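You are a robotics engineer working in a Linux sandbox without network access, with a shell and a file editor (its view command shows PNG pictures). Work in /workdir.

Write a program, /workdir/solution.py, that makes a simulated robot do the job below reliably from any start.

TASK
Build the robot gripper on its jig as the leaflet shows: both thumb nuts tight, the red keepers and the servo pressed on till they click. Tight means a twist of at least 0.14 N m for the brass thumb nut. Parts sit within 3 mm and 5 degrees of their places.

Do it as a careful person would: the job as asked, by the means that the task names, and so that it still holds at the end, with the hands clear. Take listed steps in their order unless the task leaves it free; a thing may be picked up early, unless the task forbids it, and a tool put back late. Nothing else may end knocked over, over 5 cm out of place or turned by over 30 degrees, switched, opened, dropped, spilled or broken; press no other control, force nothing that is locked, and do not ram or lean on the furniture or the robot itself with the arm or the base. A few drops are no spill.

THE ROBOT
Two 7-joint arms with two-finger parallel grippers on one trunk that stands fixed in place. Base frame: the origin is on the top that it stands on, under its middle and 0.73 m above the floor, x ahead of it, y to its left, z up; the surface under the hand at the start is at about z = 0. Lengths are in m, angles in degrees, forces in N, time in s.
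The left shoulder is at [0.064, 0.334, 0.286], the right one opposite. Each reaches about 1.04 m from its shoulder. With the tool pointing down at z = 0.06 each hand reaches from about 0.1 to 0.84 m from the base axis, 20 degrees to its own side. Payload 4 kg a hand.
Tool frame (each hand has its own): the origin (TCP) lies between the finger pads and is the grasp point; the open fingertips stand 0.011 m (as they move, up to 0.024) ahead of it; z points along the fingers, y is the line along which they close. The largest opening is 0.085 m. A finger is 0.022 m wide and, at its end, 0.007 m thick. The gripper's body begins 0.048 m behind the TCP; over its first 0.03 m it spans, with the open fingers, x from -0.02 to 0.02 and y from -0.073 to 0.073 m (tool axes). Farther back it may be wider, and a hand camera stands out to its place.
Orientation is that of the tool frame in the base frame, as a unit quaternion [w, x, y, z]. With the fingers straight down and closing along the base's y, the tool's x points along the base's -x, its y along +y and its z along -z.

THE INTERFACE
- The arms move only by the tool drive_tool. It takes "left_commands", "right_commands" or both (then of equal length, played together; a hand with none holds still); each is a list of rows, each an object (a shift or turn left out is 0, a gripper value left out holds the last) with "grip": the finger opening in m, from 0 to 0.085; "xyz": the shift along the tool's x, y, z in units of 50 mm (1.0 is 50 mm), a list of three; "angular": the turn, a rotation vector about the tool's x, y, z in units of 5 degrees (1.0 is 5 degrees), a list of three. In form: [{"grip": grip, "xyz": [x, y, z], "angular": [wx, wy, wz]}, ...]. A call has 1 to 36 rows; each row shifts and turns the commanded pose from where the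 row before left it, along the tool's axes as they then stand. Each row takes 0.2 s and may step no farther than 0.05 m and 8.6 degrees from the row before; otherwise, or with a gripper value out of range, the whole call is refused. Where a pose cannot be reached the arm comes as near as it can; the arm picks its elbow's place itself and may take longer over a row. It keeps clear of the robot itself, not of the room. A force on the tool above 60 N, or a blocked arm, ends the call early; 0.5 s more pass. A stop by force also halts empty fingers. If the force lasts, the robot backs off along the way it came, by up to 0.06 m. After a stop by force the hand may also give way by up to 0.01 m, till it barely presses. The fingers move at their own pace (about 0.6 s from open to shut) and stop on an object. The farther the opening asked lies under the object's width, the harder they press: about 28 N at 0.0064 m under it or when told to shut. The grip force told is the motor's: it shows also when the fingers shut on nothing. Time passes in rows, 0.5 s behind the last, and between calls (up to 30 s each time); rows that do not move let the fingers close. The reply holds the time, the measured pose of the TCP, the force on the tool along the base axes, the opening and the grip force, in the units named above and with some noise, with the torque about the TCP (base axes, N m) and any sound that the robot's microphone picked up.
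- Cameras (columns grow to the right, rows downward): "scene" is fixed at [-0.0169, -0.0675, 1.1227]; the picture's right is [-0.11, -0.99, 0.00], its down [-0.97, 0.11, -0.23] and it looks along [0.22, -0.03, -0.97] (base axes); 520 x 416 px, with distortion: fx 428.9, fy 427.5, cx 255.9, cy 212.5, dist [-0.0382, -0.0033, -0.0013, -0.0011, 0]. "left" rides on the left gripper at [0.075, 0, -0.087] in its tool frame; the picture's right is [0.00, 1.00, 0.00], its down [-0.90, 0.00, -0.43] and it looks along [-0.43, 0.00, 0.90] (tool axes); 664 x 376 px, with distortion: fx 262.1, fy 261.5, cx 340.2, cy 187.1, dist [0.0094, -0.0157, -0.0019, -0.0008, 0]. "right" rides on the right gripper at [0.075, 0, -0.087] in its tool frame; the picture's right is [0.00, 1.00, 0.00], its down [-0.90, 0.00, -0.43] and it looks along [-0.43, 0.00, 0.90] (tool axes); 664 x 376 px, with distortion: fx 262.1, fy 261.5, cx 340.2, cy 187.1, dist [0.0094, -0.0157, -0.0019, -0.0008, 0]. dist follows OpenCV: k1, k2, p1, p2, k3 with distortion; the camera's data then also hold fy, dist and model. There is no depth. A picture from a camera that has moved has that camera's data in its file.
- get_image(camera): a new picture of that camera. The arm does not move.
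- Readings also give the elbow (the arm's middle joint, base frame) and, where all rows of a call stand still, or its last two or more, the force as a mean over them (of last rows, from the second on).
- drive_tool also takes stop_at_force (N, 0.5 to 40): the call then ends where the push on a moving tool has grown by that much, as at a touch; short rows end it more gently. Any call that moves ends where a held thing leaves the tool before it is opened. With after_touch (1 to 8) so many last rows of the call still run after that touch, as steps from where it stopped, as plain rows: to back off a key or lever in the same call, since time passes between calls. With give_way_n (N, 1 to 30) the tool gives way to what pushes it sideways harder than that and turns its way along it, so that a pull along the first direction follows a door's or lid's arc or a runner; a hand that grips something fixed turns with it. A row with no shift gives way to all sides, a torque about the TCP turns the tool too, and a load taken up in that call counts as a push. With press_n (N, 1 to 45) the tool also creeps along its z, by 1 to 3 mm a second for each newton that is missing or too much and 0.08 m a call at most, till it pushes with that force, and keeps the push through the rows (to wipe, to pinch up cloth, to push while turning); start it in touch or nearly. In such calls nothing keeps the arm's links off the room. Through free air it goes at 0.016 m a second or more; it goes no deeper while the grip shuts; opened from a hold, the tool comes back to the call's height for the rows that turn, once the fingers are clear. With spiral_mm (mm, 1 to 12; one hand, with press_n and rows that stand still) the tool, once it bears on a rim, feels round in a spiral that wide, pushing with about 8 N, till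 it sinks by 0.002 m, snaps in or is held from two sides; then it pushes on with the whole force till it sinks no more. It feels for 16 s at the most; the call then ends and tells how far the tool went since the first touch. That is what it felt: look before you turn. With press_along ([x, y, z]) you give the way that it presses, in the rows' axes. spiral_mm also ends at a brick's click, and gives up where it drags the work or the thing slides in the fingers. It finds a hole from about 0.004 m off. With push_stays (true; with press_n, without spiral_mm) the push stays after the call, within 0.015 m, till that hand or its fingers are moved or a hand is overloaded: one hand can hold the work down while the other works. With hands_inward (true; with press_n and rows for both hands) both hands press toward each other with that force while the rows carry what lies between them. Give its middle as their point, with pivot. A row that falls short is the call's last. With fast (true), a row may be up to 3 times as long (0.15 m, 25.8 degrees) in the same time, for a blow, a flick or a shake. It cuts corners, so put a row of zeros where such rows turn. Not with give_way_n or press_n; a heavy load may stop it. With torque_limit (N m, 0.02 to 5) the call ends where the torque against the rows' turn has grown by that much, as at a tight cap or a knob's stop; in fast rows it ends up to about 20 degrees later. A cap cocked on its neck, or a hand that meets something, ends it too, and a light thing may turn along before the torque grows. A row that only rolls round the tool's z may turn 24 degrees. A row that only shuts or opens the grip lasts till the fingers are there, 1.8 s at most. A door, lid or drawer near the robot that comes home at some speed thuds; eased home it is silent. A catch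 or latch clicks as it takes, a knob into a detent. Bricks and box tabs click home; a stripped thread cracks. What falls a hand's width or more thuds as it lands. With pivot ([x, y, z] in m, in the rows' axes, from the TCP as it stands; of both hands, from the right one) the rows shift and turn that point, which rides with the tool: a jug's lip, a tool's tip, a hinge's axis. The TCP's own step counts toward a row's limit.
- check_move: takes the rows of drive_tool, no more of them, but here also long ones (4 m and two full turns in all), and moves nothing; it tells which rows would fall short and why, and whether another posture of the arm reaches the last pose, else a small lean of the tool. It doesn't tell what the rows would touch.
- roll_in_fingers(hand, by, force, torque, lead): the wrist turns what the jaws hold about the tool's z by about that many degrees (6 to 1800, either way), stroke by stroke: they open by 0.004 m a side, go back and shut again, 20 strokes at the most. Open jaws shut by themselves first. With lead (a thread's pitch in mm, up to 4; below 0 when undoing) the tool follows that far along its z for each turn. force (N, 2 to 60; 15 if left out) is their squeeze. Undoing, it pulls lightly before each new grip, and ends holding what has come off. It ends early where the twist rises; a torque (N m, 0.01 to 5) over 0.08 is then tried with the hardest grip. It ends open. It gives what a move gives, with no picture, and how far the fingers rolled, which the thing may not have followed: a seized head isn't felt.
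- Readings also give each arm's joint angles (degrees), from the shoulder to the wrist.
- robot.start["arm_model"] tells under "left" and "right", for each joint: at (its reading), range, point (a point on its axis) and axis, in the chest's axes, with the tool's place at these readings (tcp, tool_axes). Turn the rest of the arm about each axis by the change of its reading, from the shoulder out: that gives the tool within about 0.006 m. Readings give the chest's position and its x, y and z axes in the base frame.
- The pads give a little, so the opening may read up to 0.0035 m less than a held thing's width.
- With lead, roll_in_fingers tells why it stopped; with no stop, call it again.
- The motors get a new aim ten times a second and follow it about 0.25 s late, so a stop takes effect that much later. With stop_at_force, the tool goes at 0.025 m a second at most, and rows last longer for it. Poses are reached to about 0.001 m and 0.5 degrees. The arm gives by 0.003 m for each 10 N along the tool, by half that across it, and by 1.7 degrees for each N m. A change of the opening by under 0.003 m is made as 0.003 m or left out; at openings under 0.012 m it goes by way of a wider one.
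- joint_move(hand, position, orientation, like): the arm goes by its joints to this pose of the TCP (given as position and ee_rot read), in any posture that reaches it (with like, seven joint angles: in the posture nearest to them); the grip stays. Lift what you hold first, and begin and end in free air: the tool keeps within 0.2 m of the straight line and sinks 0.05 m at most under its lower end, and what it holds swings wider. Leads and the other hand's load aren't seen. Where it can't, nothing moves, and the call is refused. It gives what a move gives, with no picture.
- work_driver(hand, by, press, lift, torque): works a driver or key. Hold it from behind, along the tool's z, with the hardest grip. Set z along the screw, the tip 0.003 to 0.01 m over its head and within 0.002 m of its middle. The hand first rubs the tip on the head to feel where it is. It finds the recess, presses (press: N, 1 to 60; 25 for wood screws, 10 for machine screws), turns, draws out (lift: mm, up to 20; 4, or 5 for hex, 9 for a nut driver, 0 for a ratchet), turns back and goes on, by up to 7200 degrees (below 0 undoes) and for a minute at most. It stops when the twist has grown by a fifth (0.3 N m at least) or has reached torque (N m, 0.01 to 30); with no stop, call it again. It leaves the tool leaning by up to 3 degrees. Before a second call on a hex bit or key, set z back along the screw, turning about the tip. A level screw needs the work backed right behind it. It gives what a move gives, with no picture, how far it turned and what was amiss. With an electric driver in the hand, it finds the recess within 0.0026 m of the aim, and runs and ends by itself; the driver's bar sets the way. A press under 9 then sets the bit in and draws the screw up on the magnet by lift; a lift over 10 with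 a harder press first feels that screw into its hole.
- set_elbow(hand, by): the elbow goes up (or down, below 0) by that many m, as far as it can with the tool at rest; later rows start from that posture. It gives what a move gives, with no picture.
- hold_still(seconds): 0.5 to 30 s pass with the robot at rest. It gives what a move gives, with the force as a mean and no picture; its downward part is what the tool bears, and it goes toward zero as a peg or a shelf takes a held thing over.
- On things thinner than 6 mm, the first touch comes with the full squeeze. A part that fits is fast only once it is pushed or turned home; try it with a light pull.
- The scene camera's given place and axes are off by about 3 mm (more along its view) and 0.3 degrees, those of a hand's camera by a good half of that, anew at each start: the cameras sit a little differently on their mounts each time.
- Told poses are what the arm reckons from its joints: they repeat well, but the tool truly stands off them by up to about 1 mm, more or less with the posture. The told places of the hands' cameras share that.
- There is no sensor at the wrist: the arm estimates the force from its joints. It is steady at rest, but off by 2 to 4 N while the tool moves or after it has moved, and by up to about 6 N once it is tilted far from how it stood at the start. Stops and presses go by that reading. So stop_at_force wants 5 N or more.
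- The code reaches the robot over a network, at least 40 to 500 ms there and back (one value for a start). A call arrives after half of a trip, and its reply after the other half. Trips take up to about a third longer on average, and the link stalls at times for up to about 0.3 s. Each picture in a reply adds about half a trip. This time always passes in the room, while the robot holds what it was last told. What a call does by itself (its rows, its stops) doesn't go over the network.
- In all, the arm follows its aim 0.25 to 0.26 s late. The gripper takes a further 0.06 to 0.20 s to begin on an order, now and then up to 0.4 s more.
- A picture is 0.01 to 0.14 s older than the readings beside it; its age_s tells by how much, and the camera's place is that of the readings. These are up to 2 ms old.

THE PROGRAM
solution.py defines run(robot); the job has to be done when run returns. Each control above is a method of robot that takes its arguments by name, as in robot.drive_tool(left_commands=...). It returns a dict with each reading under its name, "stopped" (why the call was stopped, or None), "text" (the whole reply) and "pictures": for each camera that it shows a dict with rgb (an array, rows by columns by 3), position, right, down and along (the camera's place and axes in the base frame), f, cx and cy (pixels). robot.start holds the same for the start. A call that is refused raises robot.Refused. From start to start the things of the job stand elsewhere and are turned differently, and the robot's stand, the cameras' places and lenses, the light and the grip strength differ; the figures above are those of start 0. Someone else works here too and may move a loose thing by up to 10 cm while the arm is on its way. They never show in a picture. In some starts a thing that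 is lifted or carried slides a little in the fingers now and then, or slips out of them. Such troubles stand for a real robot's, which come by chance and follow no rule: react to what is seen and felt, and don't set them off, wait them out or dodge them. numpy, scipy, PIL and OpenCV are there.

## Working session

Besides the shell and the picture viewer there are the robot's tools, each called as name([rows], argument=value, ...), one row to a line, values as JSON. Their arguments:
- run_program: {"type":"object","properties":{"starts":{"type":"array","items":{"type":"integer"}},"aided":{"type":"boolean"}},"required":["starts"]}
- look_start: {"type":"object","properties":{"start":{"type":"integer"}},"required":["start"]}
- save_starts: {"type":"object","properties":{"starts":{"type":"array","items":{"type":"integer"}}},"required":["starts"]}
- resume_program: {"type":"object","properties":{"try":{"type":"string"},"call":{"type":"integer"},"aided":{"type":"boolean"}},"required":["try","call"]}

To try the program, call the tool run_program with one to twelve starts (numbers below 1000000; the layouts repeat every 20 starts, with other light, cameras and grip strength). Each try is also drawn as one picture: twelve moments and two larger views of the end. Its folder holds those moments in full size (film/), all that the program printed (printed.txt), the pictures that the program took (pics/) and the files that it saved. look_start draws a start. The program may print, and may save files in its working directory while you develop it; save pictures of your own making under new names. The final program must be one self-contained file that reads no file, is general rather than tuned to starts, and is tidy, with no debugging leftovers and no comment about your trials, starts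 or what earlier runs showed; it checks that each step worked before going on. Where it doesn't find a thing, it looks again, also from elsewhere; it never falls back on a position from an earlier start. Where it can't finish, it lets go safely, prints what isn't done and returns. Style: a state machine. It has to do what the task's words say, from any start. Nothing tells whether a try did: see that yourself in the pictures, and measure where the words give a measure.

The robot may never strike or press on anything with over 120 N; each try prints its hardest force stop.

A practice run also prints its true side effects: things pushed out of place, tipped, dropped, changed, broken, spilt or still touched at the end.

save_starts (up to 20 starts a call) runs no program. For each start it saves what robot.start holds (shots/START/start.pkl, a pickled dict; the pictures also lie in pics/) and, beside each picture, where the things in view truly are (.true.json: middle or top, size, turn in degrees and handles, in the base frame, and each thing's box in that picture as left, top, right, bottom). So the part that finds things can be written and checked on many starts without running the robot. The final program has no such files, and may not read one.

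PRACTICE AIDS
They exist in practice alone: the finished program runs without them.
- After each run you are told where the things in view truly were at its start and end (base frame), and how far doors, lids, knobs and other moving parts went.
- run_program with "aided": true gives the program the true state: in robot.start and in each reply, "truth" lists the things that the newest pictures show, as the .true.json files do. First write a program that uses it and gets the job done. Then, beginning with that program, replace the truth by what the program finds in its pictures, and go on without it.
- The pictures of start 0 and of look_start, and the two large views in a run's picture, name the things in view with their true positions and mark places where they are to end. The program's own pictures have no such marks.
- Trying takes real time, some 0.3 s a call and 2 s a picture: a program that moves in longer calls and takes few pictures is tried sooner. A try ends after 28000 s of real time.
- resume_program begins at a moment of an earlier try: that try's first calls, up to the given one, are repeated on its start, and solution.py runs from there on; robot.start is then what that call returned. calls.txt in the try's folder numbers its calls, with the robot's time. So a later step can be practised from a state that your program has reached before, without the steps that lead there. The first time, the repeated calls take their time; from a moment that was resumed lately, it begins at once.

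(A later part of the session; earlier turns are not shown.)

run_program(starts=[11,12,14,8], aided=true)

```text
start 11: the program ran to its end; ended at 418 s after 291 calls; force stops 0; side effects: none; picture: runs/010_start11/film.png
truly, at the start (base frame, m): white palm plate middle [0.399, 0.233, 0.029], turned 89.0 degrees; yellow-dot gripper finger middle [0.305, 0.572, 0.018], turned -167.0 degrees; yellow gear arm middle [0.338, 0.133, 0.016], turned -138.0 degrees; orange link middle [0.377, -0.253, 0.009], turned -119.0 degrees; blue-dot gripper finger middle [0.469, 0.431, 0.019], turned 58.0 degrees; blue gear arm middle [0.365, -0.132, 0.017], turned -125.0 degrees; orange link middle [0.32, -0.245, 0.017], turned -90.0 degrees; aluminium wrist stub middle [0.154, 0.281, 0.01], turned -163.0 degrees; white cover plate middle [0.481, 0.1, 0.008], turned 2.0 degrees; red pin keeper middle [0.27, -0.325, 0.017], turned 0.0 degrees; red pin keeper middle [0.32, -0.325, 0.017], turned 0.0 degrees; brass thumb nut middle [0.515, -0.216, 0.007], turned 128.0 degrees; brass thumb nut middle [0.517, -0.168, 0.007], turned 60.0 degrees; black servo middle [0.306, 0.014, 0.027], turned 36.0 degrees; leaflet middle [0.624, 0.1, 0.133], turned -90.0 degrees
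truly, at the end (base frame, m): white palm plate middle [0.32, 0.11, 0.029], turned 180.0 degrees; yellow-dot gripper finger middle [0.361, 0.019, 0.023], turned 166.0 degrees; yellow gear arm middle [0.35, 0.078, 0.028], turned 180.0 degrees; orange link middle [0.348, 0.046, 0.025], turned -35.0 degrees; blue-dot gripper finger middle [0.279, 0.018, 0.023], turned -166.0 degrees; blue gear arm middle [0.29, 0.079, 0.025], turned -180.0 degrees; orange link middle [0.292, 0.046, 0.025], turned -145.0 degrees; aluminium wrist stub middle [0.32, 0.174, 0.025], turned 180.0 degrees; white cover plate middle [0.481, 0.1, 0.008], turned 2.0 degrees; red pin keeper middle [0.268, 0.046, 0.034], turned 14.0 degrees; red pin keeper middle [0.32, -0.325, 0.017], turned 0.0 degrees; brass thumb nut middle [0.515, -0.216, 0.007], turned 128.0 degrees; brass thumb nut middle [0.517, -0.168, 0.007], turned 60.0 degrees; black servo middle [0.191, 0.059, 0.019], turned 45.0 degrees
Trouble in state 'press': the arm fell short
Not done: red keeper, red keeper, cover plate, thumb nut, thumb nut, servo

start 12: the program ran to its end; ended at 408 s after 323 calls; force stops 0; side effects: none; picture: runs/010_start12/film.png
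truly, at the start (base frame, m): yellow gear arm middle [0.266, 0.064, 0.016], turned 20.0 degrees; orange link middle [0.261, -0.309, 0.009], turned -99.0 degrees; blue-dot gripper finger middle [0.376, 0.03, 0.023], turned 120.0 degrees; blue gear arm middle [0.365, -0.232, 0.017], turned -125.0 degrees; orange link middle [0.37, -0.327, 0.009], turned -97.0 degrees; aluminium wrist stub middle [0.436, 0.504, 0.01], turned -113.0 degrees; white cover plate middle [0.454, 0.349, 0.015], turned 70.0 degrees; red pin keeper middle [0.32, -0.35, 0.017], turned -3.0 degrees; red pin keeper middle [0.36, -0.406, 0.009], turned -9.0 degrees; brass thumb nut middle [0.536, -0.283, 0.007], turned -143.0 degrees; brass thumb nut middle [0.372, -0.069, 0.015], turned -18.0 degrees; black servo middle [0.449, -0.435, 0.023], turned -76.0 degrees; leaflet middle [0.625, -0.014, 0.133], turned -91.0 degrees
truly, at the end (base frame, m): white palm plate middle [0.32, 0.01, 0.029], turned 180.0 degrees; yellow-dot gripper finger middle [0.36, -0.081, 0.023], turned 166.0 degrees; yellow gear arm middle [0.35, -0.022, 0.028], turned 180.0 degrees; orange link middle [0.291, -0.054, 0.025], turned 35.0 degrees; blue-dot gripper finger middle [0.279, -0.081, 0.023], turned -166.0 degrees; blue gear arm middle [0.29, -0.021, 0.025], turned -180.0 degrees; orange link middle [0.348, -0.053, 0.025], turned -35.0 degrees; aluminium wrist stub middle [0.32, 0.075, 0.025], turned 180.0 degrees; white cover plate middle [0.454, 0.349, 0.015], turned 70.0 degrees; red pin keeper middle [0.268, -0.054, 0.034], turned 15.0 degrees; red pin keeper middle [0.36, -0.406, 0.009], turned -9.0 degrees; brass thumb nut middle [0.439, -0.05, 0.007], turned -15.0 degrees
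Trouble in state 'press': the arm fell short
Not done: red keeper, red keeper, cover plate, thumb nut, thumb nut, servo

start 14: the program ran to its end; ended at 416 s after 284 calls; force stops 0; side effects: none; picture: runs/010_start14/film.png
truly, at the start (base frame, m): white palm plate middle [0.311, 0.159, 0.033], turned -94.0 degrees; yellow-dot gripper finger middle [0.549, 0.227, 0.015], turned -11.0 degrees; yellow gear arm middle [0.208, -0.285, 0.008], turned 137.0 degrees; orange link middle [0.285, -0.371, 0.009], turned -89.0 degrees; blue-dot gripper finger middle [0.47, 0.232, 0.02], turned 19.0 degrees; blue gear arm middle [0.368, -0.287, 0.017], turned -142.0 degrees; orange link middle [0.358, -0.412, 0.009], turned -98.0 degrees; aluminium wrist stub middle [0.463, -0.021, 0.01], turned 143.0 degrees; white cover plate middle [0.196, 0.023, 0.012], turned -36.0 degrees; red pin keeper middle [0.27, -0.475, 0.017], turned 0.0 degrees; red pin keeper middle [0.32, -0.475, 0.017], turned 0.0 degrees; brass thumb nut middle [0.365, -0.482, 0.011], turned 52.0 degrees; brass thumb nut middle [0.29, -0.124, 0.015], turned -159.0 degrees; black servo middle [0.389, -0.144, 0.027], turned -104.0 degrees; leaflet middle [0.624, -0.05, 0.133], turned -90.0 degrees
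truly, at the end (base frame, m): white palm plate middle [0.32, -0.04, 0.029], turned -180.0 degrees; yellow-dot gripper finger middle [0.361, -0.131, 0.023], turned 166.0 degrees; yellow gear arm middle [0.351, -0.072, 0.028], turned -180.0 degrees; orange link middle [0.291, -0.104, 0.025], turned 35.0 degrees; blue-dot gripper finger middle [0.279, -0.131, 0.023], turned -166.0 degrees; blue gear arm middle [0.29, -0.071, 0.025], turned -180.0 degrees; orange link middle [0.349, -0.103, 0.025], turned -35.0 degrees; aluminium wrist stub middle [0.32, 0.024, 0.025], turned -180.0 degrees; white cover plate middle [0.196, 0.023, 0.012], turned -36.0 degrees; red pin keeper middle [0.268, -0.103, 0.034], turned -165.0 degrees; red pin keeper middle [0.32, -0.475, 0.017], turned 0.0 degrees; brass thumb nut middle [0.365, -0.482, 0.011], turned 52.0 degrees; brass thumb nut middle [0.44, -0.185, 0.007], turned -149.0 degrees; black servo middle [0.458, -0.113, 0.019], turned -136.0 degrees
Trouble in state 'press': the arm fell short
Not done: red keeper, red keeper, cover plate, thumb nut, thumb nut, servo

start 8: the program ran to its end; ended at 431 s after 274 calls; force stops 0; side effects: none; picture: runs/010_start8/film.png
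truly, at the start (base frame, m): white palm plate middle [0.168, 0.118, 0.021], turned 98.0 degrees; yellow-dot gripper finger middle [0.39, 0.591, 0.017], turned 48.0 degrees; yellow gear arm middle [0.197, 0.038, 0.008], turned 8.0 degrees; orange link middle [0.259, -0.186, 0.009], turned -93.0 degrees; blue-dot gripper finger middle [0.48, 0.48, 0.023], turned -94.0 degrees; blue gear arm middle [0.365, -0.132, 0.017], turned -125.0 degrees; orange link middle [0.373, -0.227, 0.009], turned -87.0 degrees; aluminium wrist stub middle [0.389, 0.082, 0.013], turned 94.0 degrees; white cover plate middle [0.428, 0.355, 0.02], turned 35.0 degrees; red pin keeper middle [0.27, -0.325, 0.017], turned 0.0 degrees; red pin keeper middle [0.372, -0.304, 0.009], turned 32.0 degrees; brass thumb nut middle [0.41, 0.024, 0.007], turned 104.0 degrees; brass thumb nut middle [0.445, -0.201, 0.011], turned -127.0 degrees; black servo middle [0.286, -0.391, 0.019], turned 144.0 degrees; leaflet middle [0.617, 0.199, 0.133], turned -90.0 degrees
truly, at the end (base frame, m): white palm plate middle [0.32, 0.11, 0.029], turned 180.0 degrees; yellow-dot gripper finger middle [0.361, 0.019, 0.023], turned 166.0 degrees; yellow gear arm middle [0.35, 0.078, 0.028], turned 180.0 degrees; orange link middle [0.348, 0.046, 0.025], turned -35.0 degrees; blue-dot gripper finger middle [0.28, 0.019, 0.023], turned -166.0 degrees; blue gear arm middle [0.29, 0.078, 0.025], turned -180.0 degrees; orange link middle [0.291, 0.046, 0.025], turned -145.0 degrees; aluminium wrist stub middle [0.32, 0.174, 0.025], turned -179.0 degrees; white cover plate middle [0.428, 0.355, 0.02], turned 35.0 degrees; red pin keeper middle [0.27, -0.325, 0.017], turned 0.0 degrees; red pin keeper middle [0.268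, 0.047, 0.034], turned 15.0 degrees; brass thumb nut middle [0.442, -0.016, 0.007], turned 107.0 degrees; brass thumb nut middle [0.445, -0.201, 0.011], turned -127.0 degrees; black servo middle [0.286, -0.391, 0.019], turned 144.0 degrees
Trouble in state 'press': the arm fell short
Not done: red keeper, red keeper, cover plate, thumb nut, thumb nut, servo
```

```bash
cd /workdir; grep -v STATE runs/010_start11/log.txt | cut -c1-260
```

```text
2 4s   ! drive_tool {"left joints allow a turn about the tool's z of": [200.0, -280.0]}
5 7s   ! drive_tool {"left joints allow a turn about the tool's z of": [100.0, -250.0]}
8 10s   ! drive_tool {"left joints allow a turn about the tool's z of": [50.0, -360.0]}
11 16s   ! drive_tool {"left joints allow a turn about the tool's z of": [220.0, -200.0]}
14 19s   ! drive_tool {"left joints allow a turn about the tool's z of": [260.0, -90.0]}
17 22s   ! drive_tool {"left joints allow a turn about the tool's z of": [360.0, -120.0]}
20 26s   ! drive_tool {"left joints allow a turn about the tool's z of": [300.0, -120.0]}
22 34s   ! drive_tool {"right joints allow a turn about the tool's z of": [280.0, -200.0]}
25 37s   ! drive_tool {"right joints allow a turn about the tool's z of": [250.0, -100.0]}
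28 40s   ! drive_tool {"right joints allow a turn about the tool's z of": [300.0, -50.0]}
31 46s   ! drive_tool {"right joints allow a turn about the tool's z of": [200.0, -220.0]}
34 49s   ! drive_tool {"right joints allow a turn about the tool's z of": [90.0, -260.0]}
37 52s   ! drive_tool {"right joints allow a turn about the tool's z of": [50.0, -360.0]}
38 52s plan yellow gear arm right move cost 3.09 w 13.00 25.00 hold [39.  0.  1.] [ 0.  0. -1.] at [360. 136.  33.] roll 50 to [197. 118.  26.] 73
40 74s   ! drive_tool {"right joints allow a turn about the tool's z of": [180.0, -270.0]}
43 76s   ! drive_tool {"right joints allow a turn about the tool's z of": [160.0, -270.0]}
44 76s part yellow gear arm ([340.3 132.1  16. ] tilt 0.00) score 0.77 (true-est [-2.3  0.9 -0. ] tilt 0)
44 76s plan yellow gear arm right move cost 1.96 w 13.00 25.00 hold [39.  0.  1.] [-0.  0. -1.] at [360. 137.  33.] roll 50 to [197. 118.  26.] 73
45 80s   ! drive_tool {"right joints allow a turn about the tool's z of": [160.0, -270.0]}
46 81s   ! drive_tool {"right joints allow a turn about the tool's z of": [160.0, -270.0]}
47 83s   ! drive_tool {"right joints allow a turn about the tool's z of": [160.0, -270.0]}
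47 83s closed 13.10 13.00 (0.55 0.37)
48 84s   ! drive_tool {"right joints allow a turn about the tool's z of": [160.0, -270.0]}
50 86s   ! drive_tool {"right joints allow a turn about the tool's z of": [140.0, -300.0]}
51 86s   near 0.56 far 0.56 (0.34 0.36)
51 86s held 0.56 d [ 0.1   0.03 -0.02] rot [ 0.3   0.09 -0.76] open 13.10
52 88s   ! drive_tool {"right joints allow a turn about the tool's z of": [140.0, -300.0]}
53 89s   ! drive_tool {"right joints allow a turn about the tool's z of": [140.0, -300.0]}
54 90s   ! drive_tool {"right joints allow a turn about the tool's z of": [140.0, -300.0]}
55 92s   ! drive_tool {"right joints allow a turn about the tool's z of": [140.0, -300.0]}
55 92s plan servo right move cost 1.05 w 20.00 32.00 hold [-0.5 -0.  22. ] [-0.12 -0.   -0.99] at [307.  14.  57.] roll 18 to [186.  54.  50.] 38
57 96s   ! drive_tool {"right joints allow a turn about the tool's z of": [190.0, -260.0]}
60 97s   ! drive_tool {"right joints allow a turn about the tool's z of": [220.0, -250.0]}
61 97s part servo ([305.9  13.4  24.5] tilt 6.62) score 0.66 (true-est [0.1 0.6 2.5] tilt 7)
61 97s plan servo right move cost 0.46 w 20.00 32.00 hold [-0.5 -0.  22. ] [-0.12 -0.   -0.99] at [307.  14.  54.] roll 18 to [186.  54.  50.] 37
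62 101s   ! drive_tool {"right joints allow a turn about the tool's z of": [220.0, -250.0]}
63 102s   ! drive_tool {"right joints allow a turn about the tool's z of": [220.0, -250.0]}
64 104s   ! drive_tool {"right joints allow a turn about the tool's z of": [220.0, -250.0]}
64 104s closed 20.00 20.00 (0.35 0.41)
65 105s   ! drive_tool {"right joints allow a turn about the tool's z of": [220.0, -250.0]}
67 108s   ! drive_tool {"right joints allow a turn about the tool's z of": [200.0, -270.0]}
68 108s   near 0.63 far 0.63 (0.05 0.09)
68 108s held 0.63 d [-0.88 -0.31 -0.33] rot [ 0.31  0.85 -0.14] open 20.00
69 109s   ! drive_tool {"right joints allow a turn about the tool's z of": [200.0, -270.0]}
70 110s   ! drive_tool {"right joints allow a turn about the tool's z of": [200.0, -270.0]}
71 112s   ! drive_tool {"right joints allow a turn about the tool's z of": [200.0, -270.0]}
72 113s   ! drive_tool {"right joints allow a turn about the tool's z of": [200.0, -270.0]}
72 113s plan palm plate right mount cost 1.70 w 56.00 68.00 hold [0.  0.  1.2] [ 0.  0. -1.] at [399. 233.  30.] roll 55 to [320. 110.  29.] -31
74 116s   ! drive_tool {"right joints allow a turn about the tool's z of": [140.0, -260.0]}
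77 118s   ! drive_tool {"right joints allow a turn about the tool's z of": [130.0, -250.0]}
78 118s part palm plate ([400.1 233.   29.7] tilt 6.33) score 0.83 (true-est [-1.1  0.  -0.7] tilt 6)
78 118s plan palm plate right mount cost 1.04 w 56.00 68.00 hold [0.  0.  1.2] [ 0.  0. -1.] at [400. 233.  30.] roll 55 to [320. 110.  29.] -31
79 121s   ! drive_tool {"right joints allow a turn about the tool's z of": [130.0, -250.0]}
80 123s   ! drive_tool {"right joints allow a turn about the tool's z of": [130.0, -250.0]}
81 125s   ! drive_tool {"right joints allow a turn about the tool's z of": [130.0, -250.0]}
81 125s closed 56.00 56.00 (0.71 0.38)
82 126s   ! drive_tool {"right joints allow a turn about the tool's z of": [130.0, -250.0]}
84 130s   ! drive_tool {"right joints allow a turn about the tool's z of": [250.0, -190.0]}
85 130s   near 0.68 far 0.68 (0.01 0.00)
85 130s held 0.68 d [0.22 0.85 0.69] rot [0.18 0.07 0.04] open 56.00
85 130s jig 0.69 [ 0.81 -0.46  0.06] [0.   0.01 0.13] corr [-0.01 -1.08  0.43] 0.34
86 132s   ! drive_tool {"right joints allow a turn about the tool's z of": [250.0, -190.0]}
87 133s   ! drive_tool {"right joints allow a turn about the tool's z of": [250.0, -190.0]}
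87 133s before [ 0.21 -0.02  9.87] 0.29 [ 0.   2.3 -0.6]
88 134s   ! drive_tool {"right joints allow a turn about the tool's z of": [250.0, -190.0]}
88 134s short -0.33 [ 0.31  0.28 -0.33] 0.34 [-0.5  2.   2.7]
89 136s   ! drive_tool {"right joints allow a turn about the tool's z of": [250.0, -190.0]}
90 138s   ! drive_tool {"right joints allow a turn about the tool's z of": [250.0, -190.0]}
91 139s   ! drive_tool {"right joints allow a turn about the tool's z of": [250.0, -190.0]}
92 139s inspect palm plate 0.83 [-0.03  0.12  0.24] [ 0.07 -0.06 -0.31]
92 139s part palm plate ([319.8 109.7  29. ] tilt 0.00) score 0.83 (true-est [ 0.2  0.3 -0. ] tilt 0)
92 139s plan blue-dot finger left mount cost 2.27 w 18.38 30.38 hold [43.   1.2  1.2] [ 0.  0. -1.] at [472. 433.  30.] roll -139 to [276.  19.  34.] 16
94 146s   ! drive_tool {"right joints allow a turn about the tool's z of": [210.0, -150.0]}
96 149s   ! drive_tool {"left joints allow a turn about the tool's z of": [360.0, -100.0]}
99 150s   ! drive_tool {"left joints allow a turn about the tool's z of": [360.0, -100.0]}
100 150s part blue-dot finger ([469.6 430.5  18.6] tilt 0.00) score 0.67 (true-est [-0.6  0.5  0.4] tilt 0)
100 150s plan blue-dot finger left mount cost 1.38 w 18.38 30.38 hold [43.   1.2  1.2] [ 0.  0. -1.] at [472. 432.  30.] roll -139 to [276.  19.  34.] 16
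101 153s   ! drive_tool {"left joints allow a turn about the tool's z of": [360.0, -100.0]}
102 155s   ! drive_tool {"left joints allow a turn about the tool's z of": [360.0, -100.0]}
103 156s   ! drive_tool {"left joints allow a turn about the tool's z of": [360.0, -100.0]}
103 156s closed 18.00 18.38 (0.64 0.29)
104 158s   ! drive_tool {"left joints allow a turn about the tool's z of": [360.0, -100.0]}
106 165s   ! drive_tool {"left joints allow a turn about the tool's z of": [230.0, -260.0]}
107 165s   near 0.55 far 0.55 (0.09 0.10)
107 165s held 0.55 d [-0.86  0.26 -0.29] rot [-0.47 -0.1   0.07] open 18.00
107 165s jig 0.61 [-1.55  0.3   1.21] [0.02 0.03 0.19] corr [-0.25 -0.89  3.39] 0.74
108 167s   ! drive_tool {"left joints allow a turn about the tool's z of": [230.0, -250.0]}
109 167s   near 0.51 far 0.52 (0.02 0.24)
109 167s held 0.51 d [0.04 0.19 0.12] rot [0.62 0.49 0.25] open 18.00
109 167s jig 0.63 [-1.47  0.32  1.19] [0.02 0.03 0.15] corr [-0.31  0.39 -0.69] 0.80
110 169s   ! drive_tool {"left joints allow a turn about the tool's z of": [230.0, -250.0]}
111 170s   ! drive_tool {"left joints allow a turn about the tool's z of": [230.0, -250.0]}
112 171s   ! drive_tool {"left joints allow a turn about the tool's z of": [230.0, -250.0]}
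112 171s before [ 0.51 -0.19  9.69] 0.43 [-1.   2.  -1.6]
113 172s   ! drive_tool {'stopped': "stopped in row 4 (left hand): the force on the tool changed by as much as was asked; the commanded pose now lies on the row's line, as far along as the tool got", "left joints allow a turn about the tool's z of": [230.0, -2
113 172s short 6.79 [ 0.11 -0.49  6.79] 0.28 [-1.5  1.8 -0.1]
114 174s   ! drive_tool {"left joints allow a turn about the tool's z of": [230.0, -250.0]}
115 175s   ! drive_tool {"left joints allow a turn about the tool's z of": [230.0, -250.0]}
116 176s   ! drive_tool {"left joints allow a turn about the tool's z of": [230.0, -250.0]}
117 176s inspect blue-dot finger 0.68 [0.22 0.07 6.11] [ 0.68 -0.73  0.35]
117 176s part blue-dot finger ([279.3  18.2  22.6] tilt 0.00) score 0.67 (true-est [ 0.7 -1.2  8.4] tilt 0)
117 176s plan yellow-dot finger left mount cost 2.28 w 18.33 30.33 hold [43.  -1.2  1.2] [ 0.  0. -1.] at [308. 574.  29.] roll -49 to [364.  19.  34.] -117
119 183s   ! drive_tool {"left joints allow a turn about the tool's z of": [310.0, -220.0]}
122 185s   ! drive_tool {"left joints allow a turn about the tool's z of": [300.0, -190.0]}
123 185s part yellow-dot finger ([305.3 571.4  19.1] tilt 3.29) score 0.64 (true-est [-0.3  0.6 -1.1] tilt 4)
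123 185s plan yellow-dot finger left mount cost 0.63 w 18.33 30.33 hold [43.  -1.2  1.2] [ 0.  0. -1.] at [308. 574.  30.] roll -46 to [364.  19.  34.] -117
124 188s   ! drive_tool {"left joints allow a turn about the tool's z of": [290.0, -190.0]}
125 190s   ! drive_tool {"left joints allow a turn about the tool's z of": [290.0, -190.0]}
126 191s   ! drive_tool {"left joints allow a turn about the tool's z of": [290.0, -190.0]}
126 191s closed 18.00 18.33 (0.88 0.15)
127 192s   ! drive_tool {"left joints allow a turn about the tool's z of": [290.0, -190.0]}
129 197s   ! drive_tool {"left joints allow a turn about the tool's z of": [350.0, -120.0]}
130 197s   near 0.58 far 0.58 (0.01 0.03)
130 197s held 0.58 d [-0.33  0.98 -0.01] rot [ 0.09 -0.39 -0.08] open 18.00
130 197s jig 0.56 [-0.16 -0.84  1.1 ] [ 0.06 -0.01  0.03] corr [0.69 0.34 1.1 ] 0.72
131 199s   ! drive_tool {"left joints allow a turn about the tool's z of": [350.0, -120.0]}
132 200s   ! drive_tool {"left joints allow a turn about the tool's z of": [350.0, -120.0]}
133 201s   ! drive_tool {"left joints allow a turn about the tool's z of": [350.0, -120.0]}
133 201s before [-0.49  0.16 10.7 ] 0.13 [-1.1  1.  -2.8]
134 203s   ! drive_tool {'stopped': "stopped in row 4 (left hand): the force on the tool changed by as much as was asked; the commanded pose now lies on the row's line, as far along as the tool got", "left joints allow a turn about the tool's z of": [350.0, -1
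134 203s short 0.08 [0.61 0.56 0.1 ] 0.13 [-0.3  1.1  0.3]
135 204s   ! drive_tool {"left joints allow a turn about the tool's z of": [350.0, -120.0]}
136 205s   ! drive_tool {"left joints allow a turn about the tool's z of": [350.0, -120.0]}
137 207s   ! drive_tool {"left joints allow a turn about the tool's z of": [350.0, -120.0]}
138 207s inspect yellow-dot finger 0.65 [-0.1   0.31  0.53] [ 0.46 -0.34 -0.01]
138 207s part yellow-dot finger ([360.5  18.3  22.6] tilt 0.00) score 0.64 (true-est [-0.5  0.7  0.4] tilt 0)
138 207s plan orange link left mount cost 2.09 w 12.50 24.50 hold [0.  0.  1.2] [ 0.  0. -1.] at [ 320. -245.   38.] roll 24 to [291.  46.  46.] 94
140 213s   ! drive_tool {"left joints allow a turn about the tool's z of": [160.0, -220.0]}
143 215s   ! drive_tool {"left joints allow a turn about the tool's z of": [180.0, -220.0]}
144 215s part orange link ([ 319.1 -244.6   16.5] tilt 0.00) score 0.78 (true-est [ 0.9 -0.4  0.5] tilt 0)
144 215s plan orange link left mount cost 0.61 w 12.50 24.50 hold [0.  0.  1.2] [ 0.  0. -1.] at [ 319. -245.   38.] roll 24 to [291.  46.  46.] 94
145 218s   ! drive_tool {"left joints allow a turn about the tool's z of": [180.0, -220.0]}
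146 220s   ! drive_tool {"left joints allow a turn about the tool's z of": [180.0, -220.0]}
147 221s   ! drive_tool {"left joints allow a turn about the tool's z of": [180.0, -220.0]}
147 221s closed 12.40 12.50 (1.26 0.37)
148 222s   ! drive_tool {"left joints allow a turn about the tool's z of": [180.0, -220.0]}
150 225s   ! drive_tool {"left joints allow a turn about the tool's z of": [150.0, -340.0]}
151 225s   near 0.75 far 0.75 (0.38 0.25)
151 225s held 0.75 d [-0.34  1.12 -0.27] rot [0.06 0.08 0.04] open 12.40
151 225s jig 0.47 [-0.42  0.57  0.9 ] [-0.01  0.04  0.16] corr [ 0.57 -0.89  0.16] 0.06
152 227s   ! drive_tool {"left joints allow a turn about the tool's z of": [150.0, -340.0]}
153 228s   ! drive_tool {"left joints allow a turn about the tool's z of": [150.0, -340.0]}
153 228s before [-0.17 -0.01 19.24] 0.10 [-1.7  1.4 -0.9]
154 231s   ! drive_tool {'stopped': "stopped in row 6 (left hand): the force on the tool changed by as much as was asked; the commanded pose now lies on the row's line, as far along as the tool got", "left joints allow a turn about the tool's z of": [150.0, -3
154 231s short -0.86 [-0.17  0.89 -0.86] 0.34 [-0.4  1.5  0.7]
155 232s   ! drive_tool {"left joints allow a turn about the tool's z of": [150.0, -340.0]}
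156 233s   ! drive_tool {"left joints allow a turn about the tool's z of": [150.0, -340.0]}
157 235s   ! drive_tool {"left joints allow a turn about the tool's z of": [150.0, -340.0]}
158 235s inspect orange link 0.80 [ 0.11 -0.13 -0.28] [ 0.83 -0.11  0.26]
158 235s part orange link ([291.2  45.9  24.5] tilt 0.00) score 0.78 (true-est [-0.2  0.1  0.5] tilt 0)
158 235s plan orange link left mount cost 2.56 w 12.50 19.50 hold [0.  0.  1.2] [ 0.  0. -1.] at [ 377. -253.   30.] roll 57 to [349.  46.  46.] -10
160 238s   ! drive_tool {"left joints allow a turn about the tool's z of": [150.0, -250.0]}
163 240s   ! drive_tool {"left joints allow a turn about the tool's z of": [140.0, -250.0]}
164 240s part orange link ([ 376.8 -252.5    8.5] tilt 0.00) score 0.80 (true-est [ 0.2 -0.5  0.5] tilt 0)
164 240s plan orange link left mount cost 1.65 w 12.50 19.50 hold [0.  0.  1.2] [ 0.  0. -1.] at [ 377. -252.   30.] roll 57 to [349.  46.  46.] -10
165 243s   ! drive_tool {"left joints allow a turn about the tool's z of": [140.0, -250.0]}
166 245s   ! drive_tool {"left joints allow a turn about the tool's z of": [140.0, -250.0]}
167 246s   ! drive_tool {"left joints allow a turn about the tool's z of": [140.0, -250.0]}
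167 246s closed 0.00 12.50 (1.21 0.30)
168 248s   ! drive_tool {"left joints allow a turn about the tool's z of": [140.0, -250.0]}
168 248s plan orange link right mount cost 2.85 w 12.50 19.50 hold [0.  0.  1.2] [ 0.  0. -1.] at [ 377. -252.   30.] roll -48 to [349.  46.  46.] -93
170 257s   ! drive_tool {"left joints allow a turn about the tool's z of": [120.0, -240.0]}
171 258s   ! drive_tool {"left joints allow a turn about the tool's z of": [120.0, -240.0]}
173 261s   ! drive_tool {"right joints allow a turn about the tool's z of": [300.0, -190.0]}
176 263s   ! drive_tool {"right joints allow a turn about the tool's z of": [300.0, -200.0]}
177 263s part orange link ([ 367.9 -317.2    8.5] tilt 0.00) score 0.77 (true-est [0.1 0.2 0.5] tilt 0)
177 263s plan orange link right mount cost 1.20 w 12.50 24.50 hold [0.  0.  1.2] [ 0.  0. -1.] at [ 368. -317.   30.] roll -58 to [349.  46.  46.] -93
179 266s   ! drive_tool {"right joints allow a turn about the tool's z of": [330.0, -230.0]}
182 267s   ! drive_tool {"right joints allow a turn about the tool's z of": [310.0, -190.0]}
183 267s part orange link ([ 367.5 -316.9    8.5] tilt 0.00) score 0.84 (true-est [ 0.5 -0.1  0.5] tilt 0)
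183 267s plan orange link right mount cost 1.07 w 12.50 24.50 hold [0.  0.  1.2] [ 0.  0. -1.] at [ 368. -317.   30.] roll -58 to [349.  46.  46.] -93
184 270s   ! drive_tool {"right joints allow a turn about the tool's z of": [310.0, -190.0]}
185 272s   ! drive_tool {"right joints allow a turn about the tool's z of": [310.0, -190.0]}
186 273s   ! drive_tool {"right joints allow a turn about the tool's z of": [310.0, -190.0]}
186 273s closed 12.40 12.50 (0.72 0.36)
187 274s   ! drive_tool {"right joints allow a turn about the tool's z of": [310.0, -190.0]}
189 278s   ! drive_tool {"right joints allow a turn about the tool's z of": [320.0, -140.0]}
190 278s   near 0.66 far 0.66 (0.15 0.15)
190 278s held 0.66 d [-1.34  0.52 -0.08] rot [-0.15  0.35 -0.57] open 12.40
190 278s jig 0.70 [ 1.67 -0.43  0.01] [0.14 0.14 0.09] corr [0.01 0.36 1.04] 0.43
191 280s   ! drive_tool {"right joints allow a turn about the tool's z of": [320.0, -140.0]}
192 281s   ! drive_tool {"right joints allow a turn about the tool's z of": [320.0, -140.0]}
192 281s before [ 0.29  0.04 19.76] 0.32 [ 0.3  1.2 -2.1]
193 283s   ! drive_tool {'stopped': "stopped in row 6 (right hand): the force on the tool changed by as much as was asked; the commanded pose now lies on the row's line, as far along as the tool got", "right joints allow a turn about the tool's z of": [320.0, 
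193 283s short 0.56 [-0.11  0.74  0.56] 0.32 [-0.2  2.   0.1]
194 285s   ! drive_tool {"right joints allow a turn about the tool's z of": [320.0, -140.0]}
195 286s   ! drive_tool {"right joints allow a turn about the tool's z of": [320.0, -140.0]}
196 288s   ! drive_tool {"right joints allow a turn about the tool's z of": [320.0, -140.0]}
197 288s inspect orange link 0.76 [ 0.    0.01 -0.82] [-0.76 -0.52  0.16]
197 288s part orange link ([348.5  45.9  24.5] tilt 0.00) score 0.84 (true-est [-0.5  0.1  0.5] tilt 0)
197 288s plan blue gear arm right mount cost 3.63 w 13.01 25.01 hold [27.  0.  4.] [ 0.  0. -1.] at [ 366. -141.   40.] roll -58 to [282.  72.  48.] 26
199 291s   ! drive_tool {"right joints allow a turn about the tool's z of": [320.0, -210.0]}
202 293s   ! drive_tool {"right joints allow a turn about the tool's z of": [300.0, -190.0]}
203 293s part blue gear arm ([ 367.6 -133.    16.5] tilt 0.00) score 0.72 (true-est [-2.6  1.   0.5] tilt 0)
203 293s plan blue gear arm right mount cost 3.07 w 13.01 25.01 hold [27.  0.  4.] [ 0.  0. -1.] at [ 365. -142.   40.] roll -58 to [282.  72.  48.] 26
204 296s   ! drive_tool {"right joints allow a turn about the tool's z of": [300.0, -180.0]}
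205 297s   ! drive_tool {"right joints allow a turn about the tool's z of": [300.0, -180.0]}
206 299s   ! drive_tool {"right joints allow a turn about the tool's z of": [300.0, -180.0]}
206 299s closed 13.10 13.01 (1.07 0.21)
207 300s   ! drive_tool {"right joints allow a turn about the tool's z of": [300.0, -180.0]}
209 303s   ! drive_tool {"right joints allow a turn about the tool's z of": [200.0, -260.0]}
210 303s   near 0.66 far 0.66 (0.05 0.04)
210 303s held 0.66 d [-0.44  0.09 -0.38] rot [ 0.23 -0.04 -0.6 ] open 12.80
210 303s jig 0.69 [0.46 0.56 0.16] [0.04 0.03 0.13] corr [ 0.01  0.33 -0.14] 0.59
211 305s   ! drive_tool {"right joints allow a turn about the tool's z of": [200.0, -260.0]}
212 306s   ! drive_tool {"right joints allow a turn about the tool's z of": [200.0, -260.0]}
213 307s   ! drive_tool {"right joints allow a turn about the tool's z of": [200.0, -260.0]}
213 307s before [ 0.09  0.47 19.64] 0.70 [-0.9  2.3  0.5]
214 309s   ! drive_tool {"right joints allow a turn about the tool's z of": [200.0, -260.0]}
214 309s short 0.14 [0.29 0.17 0.14] 0.20 [-0.7 -1.5  6. ]
215 311s   ! drive_tool {"right joints allow a turn about the tool's z of": [200.0, -260.0]}
216 312s   ! drive_tool {"right joints allow a turn about the tool's z of": [200.0, -260.0]}
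217 314s   ! drive_tool {"right joints allow a turn about the tool's z of": [200.0, -260.0]}
218 314s inspect blue gear arm 0.73 [ 0.05  0.03 -0.8 ] [-0.45  0.31 -0.14]
218 314s part blue gear arm ([290.   75.3  24.5] tilt 0.00) score 0.72 (true-est [-0.   3.7  0.5] tilt 0)
218 314s plan yellow gear arm right mount cost 5.82 w 13.01 25.01 hold [33.2  0.   5.5] [-0.17  0.   -0.98] at [195. 118.  30.] roll 57 to [367.  66.  50.] 71
220 318s   ! drive_tool {"right joints allow a turn about the tool's z of": [160.0, -300.0]}
223 319s   ! drive_tool {"right joints allow a turn about the tool's z of": [150.0, -300.0]}
224 319s part yellow gear arm ([176.1 117.4   8. ] tilt 0.00) score 0.76 (true-est [-2.1  0.6 -0. ] tilt 0)
224 319s plan yellow gear arm right mount cost 5.51 w 13.01 25.01 hold [33.2  0.   5.6] [-0.17  0.   -0.98] at [195. 119.  30.] roll 57 to [367.  66.  50.] 71
225 322s   ! drive_tool {"right joints allow a turn about the tool's z of": [150.0, -300.0]}
226 324s   ! drive_tool {"right joints allow a turn about the tool's z of": [150.0, -300.0]}
227 325s   ! drive_tool {"right joints allow a turn about the tool's z of": [150.0, -300.0]}
227 325s closed 13.10 13.01 (0.68 0.24)
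228 327s   ! drive_tool {"right joints allow a turn about the tool's z of": [150.0, -300.0]}
230 329s   ! drive_tool {"right joints allow a turn about the tool's z of": [140.0, -310.0]}
231 329s   near 0.65 far 0.65 (0.29 0.18)
231 329s held 0.65 d [-1.11 -0.5  -0.31] rot [-0.19  0.18 -0.67] open 12.80
231 329s jig 0.59 [0.9  1.03 0.18] [-0.13 -0.09  0.06] corr [ 1.37  1.06 -0.52] 0.56
232 331s   ! drive_tool {"right joints allow a turn about the tool's z of": [140.0, -310.0]}
232 331s before [ 0.13 -0.16 19.32] 0.20 [-1.7  3.5 -0.1]
233 333s   ! drive_tool {"right joints allow a turn about the tool's z of": [140.0, -310.0]}
233 333s short 0.02 [0.23 0.34 0.02] 0.21 [-2.   1.9  6.9]
234 335s   ! drive_tool {"right joints allow a turn about the tool's z of": [140.0, -310.0]}
235 336s   ! drive_tool {"right joints allow a turn about the tool's z of": [140.0, -310.0]}
236 338s   ! drive_tool {"right joints allow a turn about the tool's z of": [140.0, -310.0]}
237 338s inspect yellow gear arm 0.70 [0.19 0.25 0.33] [-0.06  0.15  0.05]
237 338s part yellow gear arm ([349.7  75.4  28. ] tilt 0.00) score 0.76 (true-est [ 0.3  2.6 -0. ] tilt 0)
237 338s plan wrist stub right mount cost 5.95 w 24.00 36.00 hold [-48.3   0.    3. ] [-0.17  0.   -0.98] at [157. 259.  32.] roll 160 to [320. 154.  47.] 141
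239 341s   ! drive_tool {"right joints allow a turn about the tool's z of": [60.0, -360.0]}
242 343s   ! drive_tool {"right joints allow a turn about the tool's z of": [60.0, -170.0]}
243 343s part wrist stub ([155.8 281.8  10.6] tilt 11.10) score 0.78 (true-est [-1.8 -0.8 -0.6] tilt 12)
243 343s plan wrist stub right mount cost 5.16 w 24.00 36.00 hold [-48.2   0.    3.7] [-0.17  0.   -0.98] at [158. 261.  32.] roll 163 to [320. 154.  47.] 141
244 346s   ! drive_tool {"right joints allow a turn about the tool's z of": [50.0, -160.0]}
245 347s   ! drive_tool {"right joints allow a turn about the tool's z of": [50.0, -150.0]}
246 349s   ! drive_tool {"right joints allow a turn about the tool's z of": [50.0, -150.0]}
246 349s closed 23.90 24.00 (0.56 0.24)
247 350s   ! drive_tool {"right joints allow a turn about the tool's z of": [50.0, -150.0]}
249 354s   ! drive_tool {"right joints allow a turn about the tool's z of": [70.0, -360.0]}
250 354s   near 0.64 far 0.64 (0.09 0.07)
250 354s held 0.64 d [-1.65 -0.38  0.22] rot [-0.19 -0.12 -0.52] open 23.90
250 354s jig 0.75 [2.08 1.68 0.76] [-0.07  0.    0.21] corr [1.87 0.54 0.78] 0.23
251 356s   ! drive_tool {"right joints allow a turn about the tool's z of": [70.0, -360.0]}
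252 358s   ! drive_tool {"right joints allow a turn about the tool's z of": [70.0, -360.0]}
252 358s before [ 0.03 -0.04 31.72] 0.35 [-0.7  2.2 -0.4]
253 360s   ! drive_tool {"right joints allow a turn about the tool's z of": [70.0, -360.0]}
253 360s short -0.78 [ 0.23  0.26 -0.78] 0.28 [-1.6  1.9  5.3]
254 362s   ! drive_tool {"right joints allow a turn about the tool's z of": [70.0, -360.0]}
255 363s   ! drive_tool {"right joints allow a turn about the tool's z of": [70.0, -360.0]}
256 365s   ! drive_tool {"right joints allow a turn about the tool's z of": [70.0, -360.0]}
257 365s inspect wrist stub 0.62 [-0.18 -0.02 -1.26] [ 0.13 -0.13 -0.13]
257 365s part wrist stub ([319.7 173.7  25.1] tilt 0.00) score 0.78 (true-est [ 0.3  0.3 -0.1] tilt 0)
257 365s plan red keeper right mount cost 3.23 w 15.00 27.00 hold [0.  0.  2.9] [ 0.  0. -1.] at [ 274. -325.   38.] roll 90 to [268.  46.  56.] 137
259 369s   ! drive_tool {"right joints allow a turn about the tool's z of": [170.0, -350.0]}
262 371s   ! drive_tool {"right joints allow a turn about the tool's z of": [180.0, -360.0]}
263 371s part red keeper ([ 270.5 -324.2   16.5] tilt 0.00) score 0.74 (true-est [-0.5 -0.8  0.5] tilt 0)
263 371s plan red keeper left mount cost 3.46 w 15.00 27.00 hold [0.  0.  1.2] [ 0.  0. -1.] at [ 270. -324.   38.] roll 17 to [268.  46.  55.] 22
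265 374s   ! drive_tool {"right joints allow a turn about the tool's z of": [160.0, -260.0]}
267 383s   ! drive_tool {"left joints allow a turn about the tool's z of": [160.0, -190.0]}
268 384s   ! drive_tool {"left joints allow a turn about the tool's z of": [170.0, -200.0]}
269 386s   ! drive_tool {"left joints allow a turn about the tool's z of": [170.0, -200.0]}
270 388s   ! drive_tool {"left joints allow a turn about the tool's z of": [170.0, -200.0]}
271 389s   ! drive_tool {"left joints allow a turn about the tool's z of": [170.0, -200.0]}
271 389s closed 14.80 15.00 (1.16 0.13)
272 390s   ! drive_tool {"left joints allow a turn about the tool's z of": [170.0, -200.0]}
274 394s   ! drive_tool {"left joints allow a turn about the tool's z of": [220.0, -270.0]}
275 394s   near 0.61 far 0.61 (0.04 0.37)
275 394s held 0.61 d [-0.68  0.1  -0.27] rot [-0.18 -0.47 -0.06] open 14.80
275 394s jig 0.59 [-1.02  1.05  1.21] [-0.01  0.02  0.04] corr [-0.71  0.51  2.78] 0.39
276 396s   ! drive_tool {"left joints allow a turn about the tool's z of": [220.0, -270.0]}
277 397s   ! drive_tool {"left joints allow a turn about the tool's z of": [220.0, -270.0]}
278 398s   ! drive_tool {"left joints allow a turn about the tool's z of": [220.0, -270.0]}
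278 398s before [-0.09 -0.01 10.32] 0.15 [-1.8  0.6 -0.2]
279 400s   ! drive_tool {'stopped': "stopped in row 4 (left hand): the force on the tool changed by as much as was asked; the commanded pose now lies on the row's line, as far along as the tool got", "left joints allow a turn about the tool's z of": [220.0, -2
279 400s short 0.82 [0.41 0.09 0.82] 0.35 [-1.6 -0.1 -0.4]
280 401s   ! drive_tool {"left joints allow a turn about the tool's z of": [220.0, -270.0]}
281 402s   ! drive_tool {"left joints allow a turn about the tool's z of": [220.0, -270.0]}
282 404s   ! drive_tool {"left joints allow a turn about the tool's z of": [220.0, -270.0]}
283 404s inspect red keeper 0.71 [0.08 0.08 0.74] [ 0.78  1.01 -0.09]
283 404s part red keeper ([268.   46.1  33.5] tilt 0.00) score 0.74 (true-est [ 1.  -0.1  1.5] tilt 0)
284 407s   ! drive_tool {"left joints allow a turn about the tool's z of": [220.0, -270.0]}
285 409s   ! drive_tool {'stopped': "stopped in row 5 (left hand): the force on the tool changed by as much as was asked; the commanded pose now lies on the row's line, as far along as the tool got", "left joints allow a turn about the tool's z of": [220.0, -2
286 411s   ! drive_tool {"left joints allow a turn about the tool's z of": [220.0, -270.0], 'heard': 'snap'}
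286 411s pressed 1.47 [ 0.75 -0.27 -0.14] right_joint angles: [-11.0, 15.4, 61.9, 105.6, -14.6, 67.9, -73.1]
right_elbow: [0.173, -0.361, 0.6899]
left joints allow a turn about the tool's z of: [220.0, -270.0]
chest position: [-0.0001, -0.0001, 0.2858]
chest axes: [[1.0, 0.0, 0.0003], [0.0, 1.0, 0.0001], [-0.0003, -0.0001, 1.0]]
heard: snap
287 413s   ! drive_tool {"left joints allow a turn about the tool's z of": [220.0, -270.0]}
289 417s   ! drive_tool {"left joints allow a turn about the tool's z of": [150.0, -270.0]}
291 418s   ! drive_tool {"right joints allow a turn about the tool's z of": [160.0, -260.0]}
291 418s END cpu 44.51
```

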